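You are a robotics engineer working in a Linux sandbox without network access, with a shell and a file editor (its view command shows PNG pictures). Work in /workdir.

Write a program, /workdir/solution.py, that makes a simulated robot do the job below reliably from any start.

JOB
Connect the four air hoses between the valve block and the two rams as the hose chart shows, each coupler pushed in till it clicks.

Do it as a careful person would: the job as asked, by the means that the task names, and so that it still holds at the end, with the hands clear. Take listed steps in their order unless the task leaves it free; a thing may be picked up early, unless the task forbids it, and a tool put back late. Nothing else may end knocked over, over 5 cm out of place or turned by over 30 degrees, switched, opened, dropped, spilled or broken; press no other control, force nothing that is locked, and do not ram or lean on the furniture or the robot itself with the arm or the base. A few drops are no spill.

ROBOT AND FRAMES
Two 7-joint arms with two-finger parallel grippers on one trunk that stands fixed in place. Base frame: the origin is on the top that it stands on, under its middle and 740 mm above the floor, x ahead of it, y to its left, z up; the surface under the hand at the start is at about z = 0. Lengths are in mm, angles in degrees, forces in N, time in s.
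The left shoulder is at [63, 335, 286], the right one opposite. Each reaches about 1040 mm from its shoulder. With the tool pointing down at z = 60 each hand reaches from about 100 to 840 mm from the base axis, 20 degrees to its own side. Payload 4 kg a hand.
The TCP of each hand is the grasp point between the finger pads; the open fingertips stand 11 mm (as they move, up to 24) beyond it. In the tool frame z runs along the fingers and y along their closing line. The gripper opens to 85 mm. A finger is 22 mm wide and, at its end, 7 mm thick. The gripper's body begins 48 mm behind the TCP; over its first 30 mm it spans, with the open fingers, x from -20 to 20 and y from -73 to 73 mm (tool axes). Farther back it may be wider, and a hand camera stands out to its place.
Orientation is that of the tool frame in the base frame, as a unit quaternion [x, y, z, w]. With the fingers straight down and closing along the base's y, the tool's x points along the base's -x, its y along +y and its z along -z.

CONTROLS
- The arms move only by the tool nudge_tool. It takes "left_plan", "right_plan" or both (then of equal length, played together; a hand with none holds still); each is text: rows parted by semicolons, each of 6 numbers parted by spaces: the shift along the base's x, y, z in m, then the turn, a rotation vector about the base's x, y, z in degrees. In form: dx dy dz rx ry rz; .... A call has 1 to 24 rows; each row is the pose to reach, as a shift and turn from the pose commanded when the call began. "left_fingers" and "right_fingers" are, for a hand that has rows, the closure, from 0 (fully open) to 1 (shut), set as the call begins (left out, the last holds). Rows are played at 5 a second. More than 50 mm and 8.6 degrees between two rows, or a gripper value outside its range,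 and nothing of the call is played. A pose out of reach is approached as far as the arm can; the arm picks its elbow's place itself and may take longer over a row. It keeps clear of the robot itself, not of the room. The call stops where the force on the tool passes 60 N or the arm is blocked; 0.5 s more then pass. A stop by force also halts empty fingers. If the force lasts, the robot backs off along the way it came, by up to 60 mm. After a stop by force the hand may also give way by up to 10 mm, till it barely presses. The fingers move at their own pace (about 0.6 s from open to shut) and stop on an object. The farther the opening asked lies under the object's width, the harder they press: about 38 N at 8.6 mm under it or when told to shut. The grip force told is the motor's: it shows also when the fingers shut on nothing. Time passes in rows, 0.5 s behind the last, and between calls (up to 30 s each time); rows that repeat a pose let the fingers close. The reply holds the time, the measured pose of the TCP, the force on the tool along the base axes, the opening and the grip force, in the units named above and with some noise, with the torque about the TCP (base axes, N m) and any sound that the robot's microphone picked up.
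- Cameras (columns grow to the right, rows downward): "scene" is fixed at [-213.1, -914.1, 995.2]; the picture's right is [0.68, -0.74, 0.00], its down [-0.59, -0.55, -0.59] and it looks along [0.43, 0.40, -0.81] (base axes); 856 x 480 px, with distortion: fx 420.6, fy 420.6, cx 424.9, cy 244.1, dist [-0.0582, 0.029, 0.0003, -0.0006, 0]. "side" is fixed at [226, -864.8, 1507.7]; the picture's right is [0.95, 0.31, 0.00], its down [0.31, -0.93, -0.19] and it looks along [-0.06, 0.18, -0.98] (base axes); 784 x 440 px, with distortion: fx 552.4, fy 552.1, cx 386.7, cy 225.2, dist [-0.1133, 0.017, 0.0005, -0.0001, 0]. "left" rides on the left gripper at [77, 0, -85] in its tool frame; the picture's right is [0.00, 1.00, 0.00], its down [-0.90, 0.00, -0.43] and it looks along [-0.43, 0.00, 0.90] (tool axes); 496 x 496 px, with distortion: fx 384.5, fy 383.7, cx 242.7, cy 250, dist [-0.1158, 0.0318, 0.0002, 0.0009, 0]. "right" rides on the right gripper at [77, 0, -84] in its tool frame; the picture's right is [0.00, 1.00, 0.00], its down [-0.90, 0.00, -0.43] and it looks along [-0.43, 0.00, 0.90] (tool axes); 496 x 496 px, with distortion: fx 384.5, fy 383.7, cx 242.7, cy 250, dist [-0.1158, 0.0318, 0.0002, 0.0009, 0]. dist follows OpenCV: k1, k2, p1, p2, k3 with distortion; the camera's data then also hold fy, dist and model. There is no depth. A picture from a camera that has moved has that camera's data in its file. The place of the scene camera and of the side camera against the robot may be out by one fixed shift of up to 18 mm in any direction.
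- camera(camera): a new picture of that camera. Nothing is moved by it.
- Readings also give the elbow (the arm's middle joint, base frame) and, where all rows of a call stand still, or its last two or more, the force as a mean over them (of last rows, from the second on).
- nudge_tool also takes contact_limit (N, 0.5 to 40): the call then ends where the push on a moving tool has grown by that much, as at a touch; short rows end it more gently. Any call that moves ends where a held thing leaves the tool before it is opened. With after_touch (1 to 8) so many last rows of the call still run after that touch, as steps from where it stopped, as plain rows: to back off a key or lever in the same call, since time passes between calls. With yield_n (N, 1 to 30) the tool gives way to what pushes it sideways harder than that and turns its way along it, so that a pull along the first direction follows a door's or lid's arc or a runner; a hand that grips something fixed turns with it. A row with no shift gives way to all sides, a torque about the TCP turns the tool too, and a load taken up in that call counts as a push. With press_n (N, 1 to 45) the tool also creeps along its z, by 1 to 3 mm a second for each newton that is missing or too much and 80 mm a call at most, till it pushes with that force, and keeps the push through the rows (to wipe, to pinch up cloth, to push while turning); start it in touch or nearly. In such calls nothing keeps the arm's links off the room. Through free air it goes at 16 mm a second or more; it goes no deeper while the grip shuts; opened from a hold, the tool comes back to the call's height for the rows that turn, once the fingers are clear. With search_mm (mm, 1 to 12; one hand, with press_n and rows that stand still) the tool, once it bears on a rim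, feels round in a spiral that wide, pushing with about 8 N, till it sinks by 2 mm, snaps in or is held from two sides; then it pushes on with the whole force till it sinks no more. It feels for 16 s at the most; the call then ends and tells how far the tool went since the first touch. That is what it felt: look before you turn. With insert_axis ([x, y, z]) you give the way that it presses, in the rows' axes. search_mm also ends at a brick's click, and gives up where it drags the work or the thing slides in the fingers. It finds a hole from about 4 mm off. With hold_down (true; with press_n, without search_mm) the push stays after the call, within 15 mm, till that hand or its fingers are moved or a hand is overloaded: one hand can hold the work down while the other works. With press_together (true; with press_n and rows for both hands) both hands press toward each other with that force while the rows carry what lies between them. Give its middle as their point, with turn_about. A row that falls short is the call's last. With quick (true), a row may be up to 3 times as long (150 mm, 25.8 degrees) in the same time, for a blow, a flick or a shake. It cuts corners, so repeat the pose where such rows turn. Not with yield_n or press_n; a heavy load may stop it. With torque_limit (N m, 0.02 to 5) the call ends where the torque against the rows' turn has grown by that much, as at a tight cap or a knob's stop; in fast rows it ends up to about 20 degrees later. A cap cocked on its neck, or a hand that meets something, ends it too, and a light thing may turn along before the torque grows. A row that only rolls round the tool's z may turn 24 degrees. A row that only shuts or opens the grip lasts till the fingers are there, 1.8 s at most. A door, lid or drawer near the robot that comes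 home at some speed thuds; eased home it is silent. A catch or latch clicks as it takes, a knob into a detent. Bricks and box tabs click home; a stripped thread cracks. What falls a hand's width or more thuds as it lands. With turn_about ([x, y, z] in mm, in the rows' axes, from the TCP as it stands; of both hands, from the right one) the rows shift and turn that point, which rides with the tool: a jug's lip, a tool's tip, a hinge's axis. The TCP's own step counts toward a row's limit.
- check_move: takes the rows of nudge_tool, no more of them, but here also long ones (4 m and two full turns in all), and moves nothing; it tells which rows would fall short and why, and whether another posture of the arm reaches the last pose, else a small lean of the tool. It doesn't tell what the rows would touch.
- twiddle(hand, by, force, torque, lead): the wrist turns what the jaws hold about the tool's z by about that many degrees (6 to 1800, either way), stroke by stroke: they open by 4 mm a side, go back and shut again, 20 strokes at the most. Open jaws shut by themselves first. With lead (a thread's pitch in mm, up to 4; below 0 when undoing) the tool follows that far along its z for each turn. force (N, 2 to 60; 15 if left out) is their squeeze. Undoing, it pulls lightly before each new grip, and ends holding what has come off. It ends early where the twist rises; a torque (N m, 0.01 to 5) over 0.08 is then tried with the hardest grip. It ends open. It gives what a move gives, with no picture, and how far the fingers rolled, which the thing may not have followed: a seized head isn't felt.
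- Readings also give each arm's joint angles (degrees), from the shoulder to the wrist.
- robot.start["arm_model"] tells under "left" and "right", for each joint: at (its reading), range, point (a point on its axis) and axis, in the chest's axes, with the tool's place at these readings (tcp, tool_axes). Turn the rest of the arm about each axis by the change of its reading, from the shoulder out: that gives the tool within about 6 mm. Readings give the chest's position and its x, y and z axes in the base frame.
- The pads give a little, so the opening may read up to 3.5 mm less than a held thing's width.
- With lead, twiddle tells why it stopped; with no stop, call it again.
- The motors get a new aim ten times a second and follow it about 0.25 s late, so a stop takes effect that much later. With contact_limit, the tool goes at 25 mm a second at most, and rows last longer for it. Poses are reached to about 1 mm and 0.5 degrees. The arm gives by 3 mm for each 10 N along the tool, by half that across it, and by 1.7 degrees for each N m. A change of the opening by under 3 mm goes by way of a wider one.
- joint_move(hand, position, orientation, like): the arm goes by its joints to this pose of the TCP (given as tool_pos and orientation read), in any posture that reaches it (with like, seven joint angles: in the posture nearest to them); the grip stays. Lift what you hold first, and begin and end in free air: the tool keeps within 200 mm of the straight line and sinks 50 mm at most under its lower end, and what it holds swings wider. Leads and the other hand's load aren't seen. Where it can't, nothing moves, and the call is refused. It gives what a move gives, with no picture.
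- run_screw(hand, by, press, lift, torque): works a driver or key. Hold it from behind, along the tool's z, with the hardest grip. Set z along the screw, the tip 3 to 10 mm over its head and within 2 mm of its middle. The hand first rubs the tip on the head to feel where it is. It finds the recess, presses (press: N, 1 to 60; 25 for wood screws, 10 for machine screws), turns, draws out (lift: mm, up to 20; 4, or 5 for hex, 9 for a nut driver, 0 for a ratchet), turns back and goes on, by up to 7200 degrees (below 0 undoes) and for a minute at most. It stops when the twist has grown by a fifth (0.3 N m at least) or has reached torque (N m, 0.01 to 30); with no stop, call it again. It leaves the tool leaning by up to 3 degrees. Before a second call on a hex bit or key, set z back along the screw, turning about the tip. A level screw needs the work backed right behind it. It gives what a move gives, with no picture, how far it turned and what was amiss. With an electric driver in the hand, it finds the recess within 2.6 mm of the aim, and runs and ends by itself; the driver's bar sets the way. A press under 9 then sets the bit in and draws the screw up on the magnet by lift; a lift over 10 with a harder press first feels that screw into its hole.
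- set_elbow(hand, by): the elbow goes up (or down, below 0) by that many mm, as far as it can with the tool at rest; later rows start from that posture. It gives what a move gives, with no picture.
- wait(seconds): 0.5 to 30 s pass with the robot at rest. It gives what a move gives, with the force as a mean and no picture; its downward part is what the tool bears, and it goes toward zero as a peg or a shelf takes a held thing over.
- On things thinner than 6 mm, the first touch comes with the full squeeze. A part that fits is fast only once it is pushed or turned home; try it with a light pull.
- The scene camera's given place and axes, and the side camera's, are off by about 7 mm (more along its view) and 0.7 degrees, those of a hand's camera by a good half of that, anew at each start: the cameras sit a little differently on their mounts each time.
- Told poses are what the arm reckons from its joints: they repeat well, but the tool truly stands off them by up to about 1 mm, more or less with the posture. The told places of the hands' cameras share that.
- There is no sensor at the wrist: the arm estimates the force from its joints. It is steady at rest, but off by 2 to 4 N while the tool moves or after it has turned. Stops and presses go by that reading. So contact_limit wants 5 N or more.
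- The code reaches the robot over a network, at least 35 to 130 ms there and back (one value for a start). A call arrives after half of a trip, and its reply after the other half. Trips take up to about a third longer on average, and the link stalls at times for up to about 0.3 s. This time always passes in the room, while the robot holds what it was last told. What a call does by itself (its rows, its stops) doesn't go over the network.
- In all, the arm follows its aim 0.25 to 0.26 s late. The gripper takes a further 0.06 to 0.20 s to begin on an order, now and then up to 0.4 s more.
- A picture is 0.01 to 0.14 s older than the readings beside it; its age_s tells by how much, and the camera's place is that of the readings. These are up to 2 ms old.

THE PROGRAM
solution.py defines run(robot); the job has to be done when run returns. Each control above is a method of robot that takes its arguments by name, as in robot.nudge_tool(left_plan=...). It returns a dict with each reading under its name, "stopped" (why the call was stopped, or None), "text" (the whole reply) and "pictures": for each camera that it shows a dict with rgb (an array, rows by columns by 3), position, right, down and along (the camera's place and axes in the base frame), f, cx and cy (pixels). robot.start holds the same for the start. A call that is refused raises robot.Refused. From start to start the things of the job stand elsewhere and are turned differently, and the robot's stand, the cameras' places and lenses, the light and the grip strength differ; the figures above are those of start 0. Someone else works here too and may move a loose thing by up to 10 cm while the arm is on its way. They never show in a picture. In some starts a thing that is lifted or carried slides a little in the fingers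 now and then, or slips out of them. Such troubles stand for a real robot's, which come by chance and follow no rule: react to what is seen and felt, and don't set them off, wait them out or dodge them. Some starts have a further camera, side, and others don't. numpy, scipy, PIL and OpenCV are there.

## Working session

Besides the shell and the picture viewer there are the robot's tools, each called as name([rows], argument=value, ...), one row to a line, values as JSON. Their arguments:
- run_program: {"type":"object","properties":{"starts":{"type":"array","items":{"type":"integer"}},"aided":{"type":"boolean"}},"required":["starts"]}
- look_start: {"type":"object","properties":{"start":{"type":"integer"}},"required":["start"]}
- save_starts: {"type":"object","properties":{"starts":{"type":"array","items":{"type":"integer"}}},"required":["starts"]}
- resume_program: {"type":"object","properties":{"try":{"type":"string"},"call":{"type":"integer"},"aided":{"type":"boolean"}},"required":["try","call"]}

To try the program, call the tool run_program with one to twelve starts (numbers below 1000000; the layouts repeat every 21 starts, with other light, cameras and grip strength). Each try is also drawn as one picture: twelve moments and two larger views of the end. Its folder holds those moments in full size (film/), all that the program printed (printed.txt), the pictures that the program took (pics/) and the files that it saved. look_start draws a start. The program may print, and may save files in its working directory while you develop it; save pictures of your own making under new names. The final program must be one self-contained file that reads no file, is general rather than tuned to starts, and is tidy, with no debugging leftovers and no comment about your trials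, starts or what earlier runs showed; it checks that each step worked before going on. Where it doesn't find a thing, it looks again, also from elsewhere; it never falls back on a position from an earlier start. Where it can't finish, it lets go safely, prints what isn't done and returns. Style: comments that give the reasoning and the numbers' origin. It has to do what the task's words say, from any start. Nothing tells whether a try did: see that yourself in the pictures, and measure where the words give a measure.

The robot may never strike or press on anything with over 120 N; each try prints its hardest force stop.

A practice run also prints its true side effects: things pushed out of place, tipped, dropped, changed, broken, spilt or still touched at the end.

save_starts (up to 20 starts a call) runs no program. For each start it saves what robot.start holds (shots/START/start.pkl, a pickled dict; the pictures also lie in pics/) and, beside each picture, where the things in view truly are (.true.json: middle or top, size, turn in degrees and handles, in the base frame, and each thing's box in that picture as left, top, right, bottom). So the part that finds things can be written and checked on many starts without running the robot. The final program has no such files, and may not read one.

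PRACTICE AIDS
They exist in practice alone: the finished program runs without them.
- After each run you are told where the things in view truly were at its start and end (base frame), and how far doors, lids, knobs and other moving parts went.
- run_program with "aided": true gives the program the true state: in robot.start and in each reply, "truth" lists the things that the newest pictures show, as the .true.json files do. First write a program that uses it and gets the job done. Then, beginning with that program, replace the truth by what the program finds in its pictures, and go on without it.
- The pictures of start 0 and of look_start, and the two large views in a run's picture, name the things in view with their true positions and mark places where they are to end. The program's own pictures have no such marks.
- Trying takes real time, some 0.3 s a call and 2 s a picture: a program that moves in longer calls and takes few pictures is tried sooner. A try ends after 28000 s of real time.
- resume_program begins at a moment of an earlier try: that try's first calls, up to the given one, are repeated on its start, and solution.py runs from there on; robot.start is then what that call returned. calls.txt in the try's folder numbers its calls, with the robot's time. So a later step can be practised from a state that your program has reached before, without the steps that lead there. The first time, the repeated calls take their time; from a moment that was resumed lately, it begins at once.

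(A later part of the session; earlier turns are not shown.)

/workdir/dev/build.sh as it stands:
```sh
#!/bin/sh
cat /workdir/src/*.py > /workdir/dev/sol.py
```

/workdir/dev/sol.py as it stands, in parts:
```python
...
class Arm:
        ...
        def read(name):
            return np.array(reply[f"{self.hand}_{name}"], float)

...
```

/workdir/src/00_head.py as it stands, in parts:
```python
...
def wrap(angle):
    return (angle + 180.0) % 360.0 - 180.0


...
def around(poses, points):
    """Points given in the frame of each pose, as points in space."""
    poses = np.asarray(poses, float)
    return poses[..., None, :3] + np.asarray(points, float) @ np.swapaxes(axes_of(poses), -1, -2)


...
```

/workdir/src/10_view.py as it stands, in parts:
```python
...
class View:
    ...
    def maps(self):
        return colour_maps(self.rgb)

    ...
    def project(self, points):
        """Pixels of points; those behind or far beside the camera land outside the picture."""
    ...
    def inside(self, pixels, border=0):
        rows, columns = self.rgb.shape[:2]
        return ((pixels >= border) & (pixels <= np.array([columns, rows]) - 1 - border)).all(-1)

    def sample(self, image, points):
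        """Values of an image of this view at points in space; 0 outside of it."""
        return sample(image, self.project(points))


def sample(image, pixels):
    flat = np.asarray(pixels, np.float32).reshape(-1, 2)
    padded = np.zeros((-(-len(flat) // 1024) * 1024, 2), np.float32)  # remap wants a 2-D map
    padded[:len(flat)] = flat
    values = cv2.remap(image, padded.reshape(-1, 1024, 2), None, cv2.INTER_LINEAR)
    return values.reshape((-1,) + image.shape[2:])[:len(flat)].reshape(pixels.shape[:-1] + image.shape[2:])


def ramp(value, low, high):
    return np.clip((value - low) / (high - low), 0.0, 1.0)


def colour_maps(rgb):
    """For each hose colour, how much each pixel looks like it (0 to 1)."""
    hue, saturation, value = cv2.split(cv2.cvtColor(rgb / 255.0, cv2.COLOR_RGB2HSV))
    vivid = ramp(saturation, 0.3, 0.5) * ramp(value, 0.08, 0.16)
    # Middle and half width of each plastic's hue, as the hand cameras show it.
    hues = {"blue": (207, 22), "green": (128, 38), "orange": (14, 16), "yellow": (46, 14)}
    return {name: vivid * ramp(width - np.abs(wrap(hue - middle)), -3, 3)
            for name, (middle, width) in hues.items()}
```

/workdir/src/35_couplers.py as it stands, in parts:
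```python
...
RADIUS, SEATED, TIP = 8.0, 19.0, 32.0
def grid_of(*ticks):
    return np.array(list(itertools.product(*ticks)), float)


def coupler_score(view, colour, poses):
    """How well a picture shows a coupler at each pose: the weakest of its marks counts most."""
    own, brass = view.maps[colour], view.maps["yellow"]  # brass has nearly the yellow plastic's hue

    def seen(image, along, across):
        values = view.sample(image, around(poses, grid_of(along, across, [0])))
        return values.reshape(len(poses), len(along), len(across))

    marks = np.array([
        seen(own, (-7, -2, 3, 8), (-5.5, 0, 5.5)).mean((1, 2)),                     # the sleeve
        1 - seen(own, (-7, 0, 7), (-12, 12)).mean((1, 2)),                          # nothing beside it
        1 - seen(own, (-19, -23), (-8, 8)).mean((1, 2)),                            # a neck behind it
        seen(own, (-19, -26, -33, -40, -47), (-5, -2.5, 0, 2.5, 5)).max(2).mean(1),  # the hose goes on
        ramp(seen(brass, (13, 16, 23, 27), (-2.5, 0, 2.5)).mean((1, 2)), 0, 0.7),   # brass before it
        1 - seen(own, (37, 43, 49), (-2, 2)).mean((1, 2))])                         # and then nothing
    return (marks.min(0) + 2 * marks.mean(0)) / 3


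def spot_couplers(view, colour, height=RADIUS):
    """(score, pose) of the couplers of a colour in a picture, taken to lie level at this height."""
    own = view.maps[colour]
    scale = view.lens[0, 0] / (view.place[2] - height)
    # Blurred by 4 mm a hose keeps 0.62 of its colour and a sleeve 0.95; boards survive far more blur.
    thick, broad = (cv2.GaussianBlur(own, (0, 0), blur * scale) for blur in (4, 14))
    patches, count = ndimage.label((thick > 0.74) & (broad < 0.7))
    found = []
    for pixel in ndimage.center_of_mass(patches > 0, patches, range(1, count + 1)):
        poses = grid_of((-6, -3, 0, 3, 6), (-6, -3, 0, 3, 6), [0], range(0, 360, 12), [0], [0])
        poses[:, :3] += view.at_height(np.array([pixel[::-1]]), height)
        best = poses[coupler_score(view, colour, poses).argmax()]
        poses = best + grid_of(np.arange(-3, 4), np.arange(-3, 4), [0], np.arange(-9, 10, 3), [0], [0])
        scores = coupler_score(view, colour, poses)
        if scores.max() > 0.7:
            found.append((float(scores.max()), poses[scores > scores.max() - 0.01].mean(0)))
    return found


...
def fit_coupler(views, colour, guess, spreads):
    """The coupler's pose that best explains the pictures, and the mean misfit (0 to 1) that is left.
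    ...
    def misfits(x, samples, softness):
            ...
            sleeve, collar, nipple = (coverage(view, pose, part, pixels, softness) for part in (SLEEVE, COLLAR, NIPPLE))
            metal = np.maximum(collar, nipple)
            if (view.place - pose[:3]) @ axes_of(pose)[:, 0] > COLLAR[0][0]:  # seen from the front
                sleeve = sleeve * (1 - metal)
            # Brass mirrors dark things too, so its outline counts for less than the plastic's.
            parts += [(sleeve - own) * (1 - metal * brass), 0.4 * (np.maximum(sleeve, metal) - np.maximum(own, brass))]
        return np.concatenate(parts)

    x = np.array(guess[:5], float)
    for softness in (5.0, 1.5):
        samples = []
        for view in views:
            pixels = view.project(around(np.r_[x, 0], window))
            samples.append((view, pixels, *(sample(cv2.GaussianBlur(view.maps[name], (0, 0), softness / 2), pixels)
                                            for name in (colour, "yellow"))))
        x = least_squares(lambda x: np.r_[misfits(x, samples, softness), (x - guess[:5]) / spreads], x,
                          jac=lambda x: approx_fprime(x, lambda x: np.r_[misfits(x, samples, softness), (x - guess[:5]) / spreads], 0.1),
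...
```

View /workdir/view/a.png

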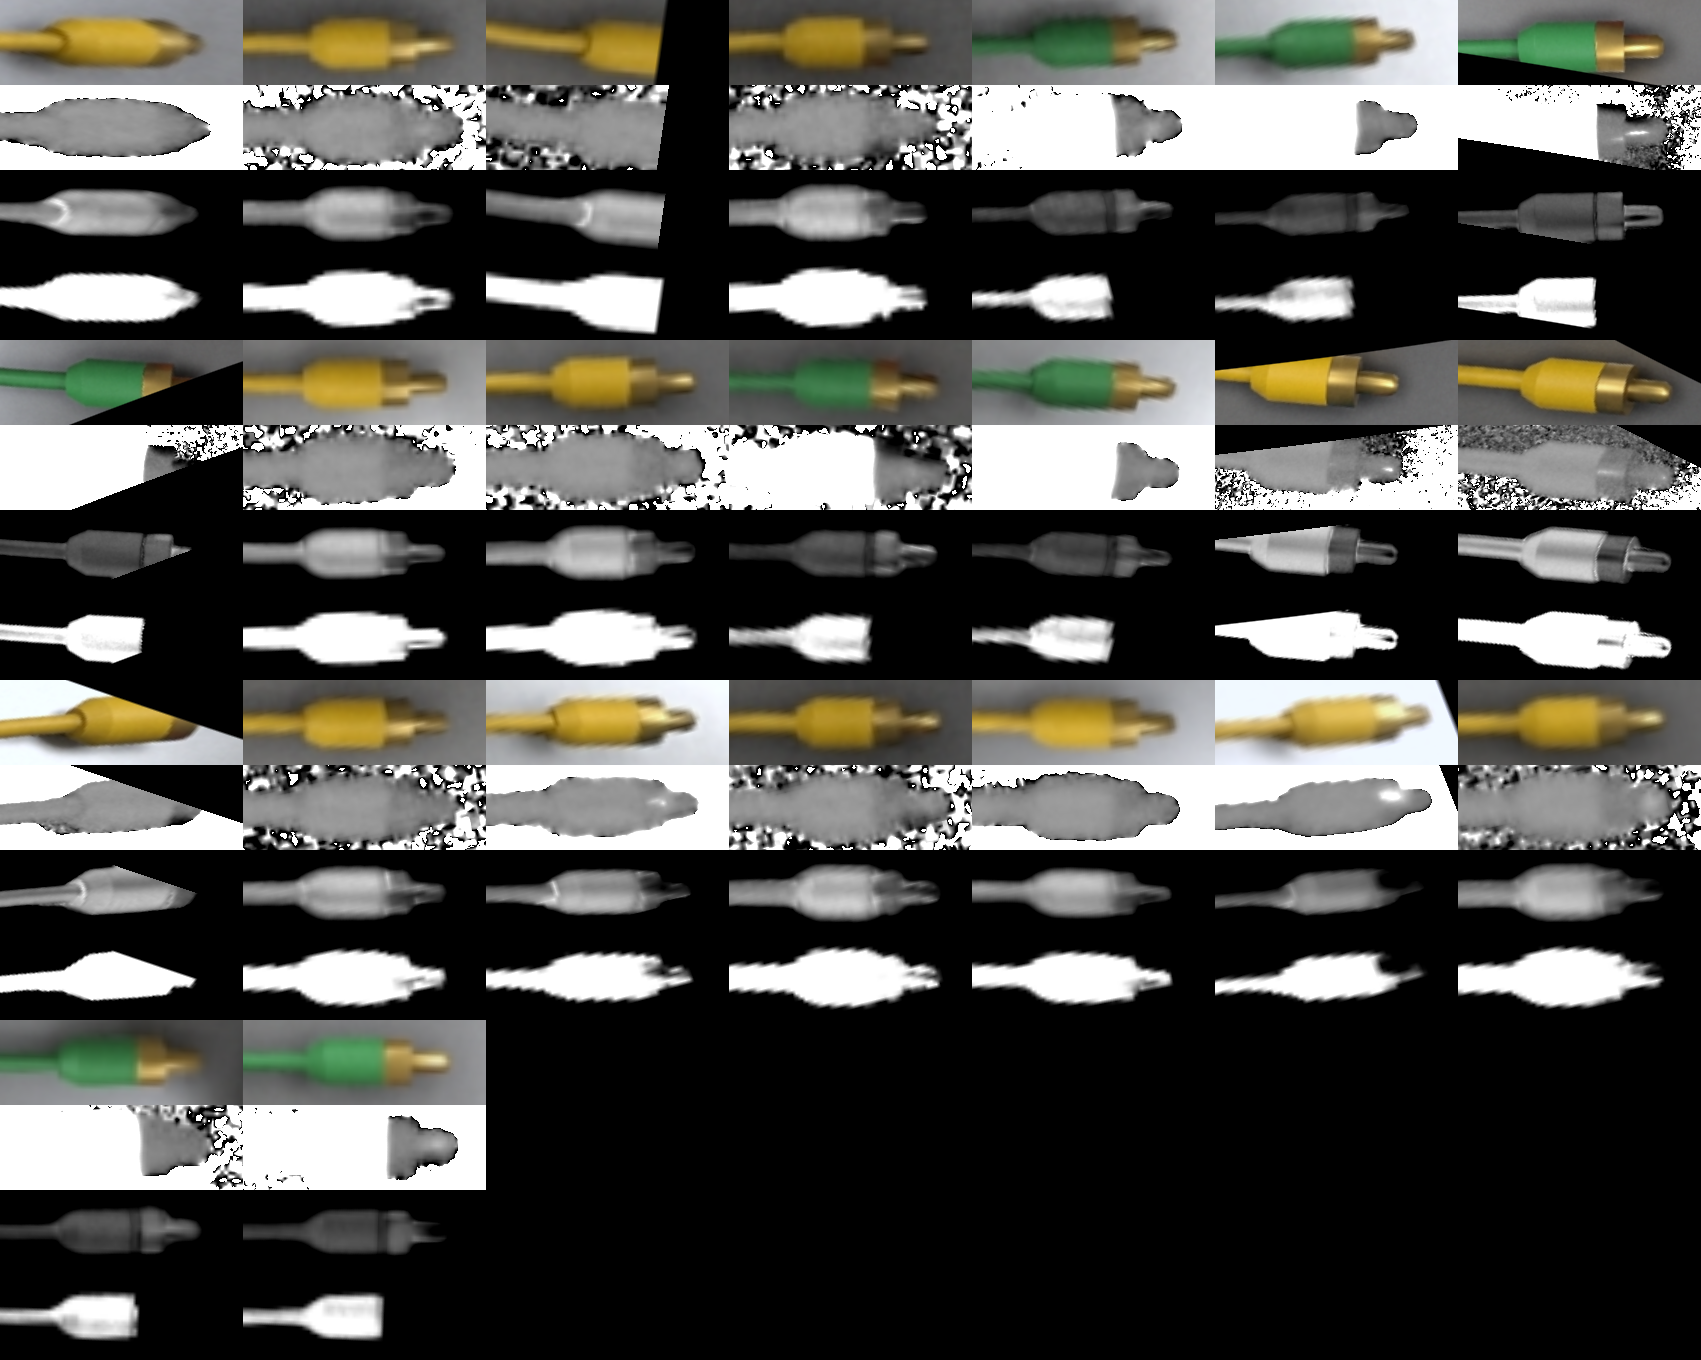

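```bash
cd /workdir; python3 - <<'EOF'
p='/workdir/src/10_view.py'; s=open(p).read()
s=s[:s.index('def colour_maps')]+'''def colour_maps(rgb):
    """For each hose colour and for brass, how much each pixel looks like it (0 to 1)."""
    hue, saturation, value = cv2.split(cv2.cvtColor(rgb / 255.0, cv2.COLOR_RGB2HSV))
    # Hue, its tolerance and the least saturation, as the hand cameras show them.  Brass (saturation
    # 0.57) has the hue of the yellow plastic (0.78), so the brass map takes in that plastic too.
    paints = {"blue": (207, 22, 0.4), "green": (130, 38, 0.28), "orange": (14, 16, 0.42),
              "yellow": (46, 12, 0.61), "brass": (43, 14, 0.32)}
    return {name: (ramp(tolerance - np.abs(wrap(hue - middle)), -3, 3) * ramp(value, 0.08, 0.16)
                   * ramp(saturation - least, -0.09, 0.09)) for name, (middle, tolerance, least) in paints.items()}


'''
open(p,'w').write(s)
p='/workdir/src/35_couplers.py'; s=open(p).read()
s=s.replace('''view.maps[colour], view.maps["yellow"]  # brass has nearly the yellow plastic's hue''','''view.maps[colour], view.maps["brass"]''')
s=s.replace('''        1 - seen(own, (37, 43, 49), (-2, 2)).mean((1, 2))])                         # and then nothing
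    return (marks.min(0) + 2 * marks.mean(0)) / 3
''','''        1 - seen(own, (14, 17, 37, 43), (-3, 3)).mean((1, 2))])                     # and no plastic
    whole = view.inside(view.project(around(poses, grid_of((-22, TIP), (-8, 8), [0])))).all(1)
    return whole * (marks.min(0) + 2 * marks.mean(0)) / 3
''')
s=s.replace("scores.max() > 0.7:","scores.max() > 0.75:")
a=s.index('    x = np.array(guess[:5], float)')
s=s[:a]+'''    def residuals(x, samples, softness):
        return np.r_[misfits(x, samples, softness), (x - guess[:5]) / spreads]

    x = np.array(guess[:5], float)
    for softness in (5.0, 1.5):  # pixels; the blurred round widens the basin
        samples = []
        for view in views:
            pixels = view.project(around(np.r_[x, 0], window))
            own, brass = (sample(cv2.GaussianBlur(view.maps[name], (0, 0), softness / 2), pixels)
                          for name in (colour, "brass"))
            samples.append((view, pixels, own, brass))
        x = least_squares(residuals, x, lambda x, *more: approx_fprime(x, residuals, 0.1, *more), args=(samples, softness),
                          x_scale=[1, 1, 1, 3, 3], max_nfev=15, ftol=1e-4).x
    return np.r_[x, 0], float(np.abs(misfits(x, samples, softness)).mean() * 2)


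def measure_coupler(views, colour, guess):
    """The pose of the coupler nearest to a guess, from two close pictures; None if they do not show one."""
    sights = []
    for view in views:
        poses = [pose for _, pose in spot_couplers(view, colour, guess[2])]
        sights += sorted(poses, key=lambda pose: np.linalg.norm(pose[:2] - guess[:2]))[:1]
    if len(sights) < 2 or np.linalg.norm(sights[0][:2] - sights[1][:2]) > 30:
        return None
    # It may lie on other hoses: its height is where the two lines of sight come closest.
    heights = np.arange(RADIUS, 70.0)[:, None]
    a, b = (view.place + (sight[:3] - view.place) * (heights - view.place[2]) / (sight[2] - view.place[2])
            for view, sight in zip(views, sights))
    best = (np.linalg.norm(a - b, axis=1) + 0.08 * heights[:, 0]).argmin()
    pose, misfit = fit_coupler(views, colour, np.r_[(a[best] + b[best]) / 2, sights[0][3:]], [8, 8, 3, 10, 2])
    if pose[2] < RADIUS + 2.5:  # on the table, which is known better than the pictures tell
        pose, misfit = fit_coupler(views, colour, np.r_[pose[:2], RADIUS, pose[3], 0, 0], [8, 8, 0.02, 10, 0.05])
    return pose if misfit < 0.25 else None


'''
open(p,'w').write(s)
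EOF
sh dev/build.sh; python3 dev/t8.py | cut -c1-170
```

```text
0 {'blue': (1, 2), 'green': (0, 4), 'orange': (3, 6), 'yellow': (5, 7)}
   0 o1.00(-0,0,-1)->(0.6,0.9,-0|0.07) 0.5s
   1 o0.98(6,2,-2)->(1.0,0.6,-1|0.04) 0.4s
   2 b0.86(229,108,16) o1.00(-0,0,-1)->(0.7,0.5,-0|0.04) 0.5s
   3 o0.91(2,1,-0)->(0.4,1.0,-1|0.06) 0.7s
   4 b1.00(4,0,-16)->(-0.2,0.3,-15|0.05) y0.96(9,1,3)->(0.5,0.4,1|0.06) 0.8s
   5 b1.00(2,1,-16) b1.00(2,0,-1) y0.97(2,-1,-2) 0.4s
   6 b1.00(-3,-0,-15) g1.00(-0,0,-1) o1.00(0,0,-1) y0.97(3,1,4) 0.6s
   7 g1.00(1,0,1) o1.00(3,0,1) 0.3s
6 {'blue': (1, 2), 'green': (0, 4), 'orange': (3, 6), 'yellow': (5, 7)}
   0 o1.00(-1,1,-2)->(-0.9,1.1,-1|0.05) 0.4s
   1 o0.94(7,1,-2)->(-0.1,0.9,-1|0.03) 0.5s
   2 b0.76(116,-245,-158) o1.00(-1,1,-1)->(-0.5,1.0,-1|0.03) 0.6s
   3 o0.84(7,0,2)->(-0.5,0.8,-1|0.05) 0.5s
   4  0.2s
   5 b1.00(-2,0,-1) y0.98(2,-0,-3) 0.4s
   6 b1.00(1,0,1) b0.76(-5,-2,-4) g1.00(-2,-0,-0) o1.00(-0,0,-1) y0.98(3,1,3) 0.5s
   7 g1.00(2,1,1) g1.00(1,-1,-0) o1.00(1,1,2) o0.93(1,0,2) 0.3s
13 {'blue': (1, 2), 'green': (0, 4), 'orange': (3, 6), 'yellow': (5, 7)}
   0 b1.00(3,0,1)->(0.6,-0.1,1|0.03) o1.00(0,-1,-2)->(-1.1,-0.2,-1|0.07) 0.7s
   1 b1.00(-6,1,1)->(0.5,-0.1,0|0.05) 0.6s
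   2 b1.00(2,0,1)->(0.6,-0.2,0|0.03) o1.00(-0,-0,-2)->(-1.2,-0.2,-1|0.05) 0.9s
   3 o1.00(1,-1,-2)->(-1.0,0.0,-1|0.06) y0.99(-2,3,6)->(1.0,0.5,1|0.03) 1.0s
   4 o1.00(-8,-1,-1)->(-0.7,-0.2,-1|0.04) 0.5s
   5 b1.00(-4,-1,3) o0.95(-2,-2,-2) y0.98(1,-2,-3) y0.92(6,1,2) 0.5s
   6 b1.00(0,-1,5) b1.00(2,1,-1) g1.00(-2,-2,-0) o1.00(-0,-2,-2) y0.97(3,3,5) 0.5s
   7 b1.00(-3,1,-1) g1.00(1,2,0) o1.00(2,1,1) 0.3s
20 {'blue': (1, 2), 'green': (0, 4), 'orange': (3, 6), 'yellow': (5, 7)}
   0 b1.00(-3,0,2)->(-1.0,0.3,3|0.06) o1.00(-2,0,-1)->(0.2,0.5,-1|0.03) 0.7s
   1 o1.00(5,-0,-0)->(-0.2,-0.3,-1|0.03) 0.4s
   2 o1.00(-3,-0,-1)->(0.6,-0.0,-1|0.02) 0.6s
   3 b1.00(-5,0,1)->(-0.4,0.2,3|0.05) 0.7s
   4 b0.93(4,1,2)->(-0.8,0.6,2|0.04) 0.4s
   5 b1.00(-1,0,-0) b1.00(3,0,2) y0.97(1,-0,-3) 0.3s
   6 b1.00(-2,0,1) g1.00(-1,-0,-1) o1.00(-1,0,-1) y0.98(1,-0,2) 0.3s
   7 g1.00(-1,0,0) o1.00(0,-0,0) o1.00(2,-0,-1) 0.3s
```

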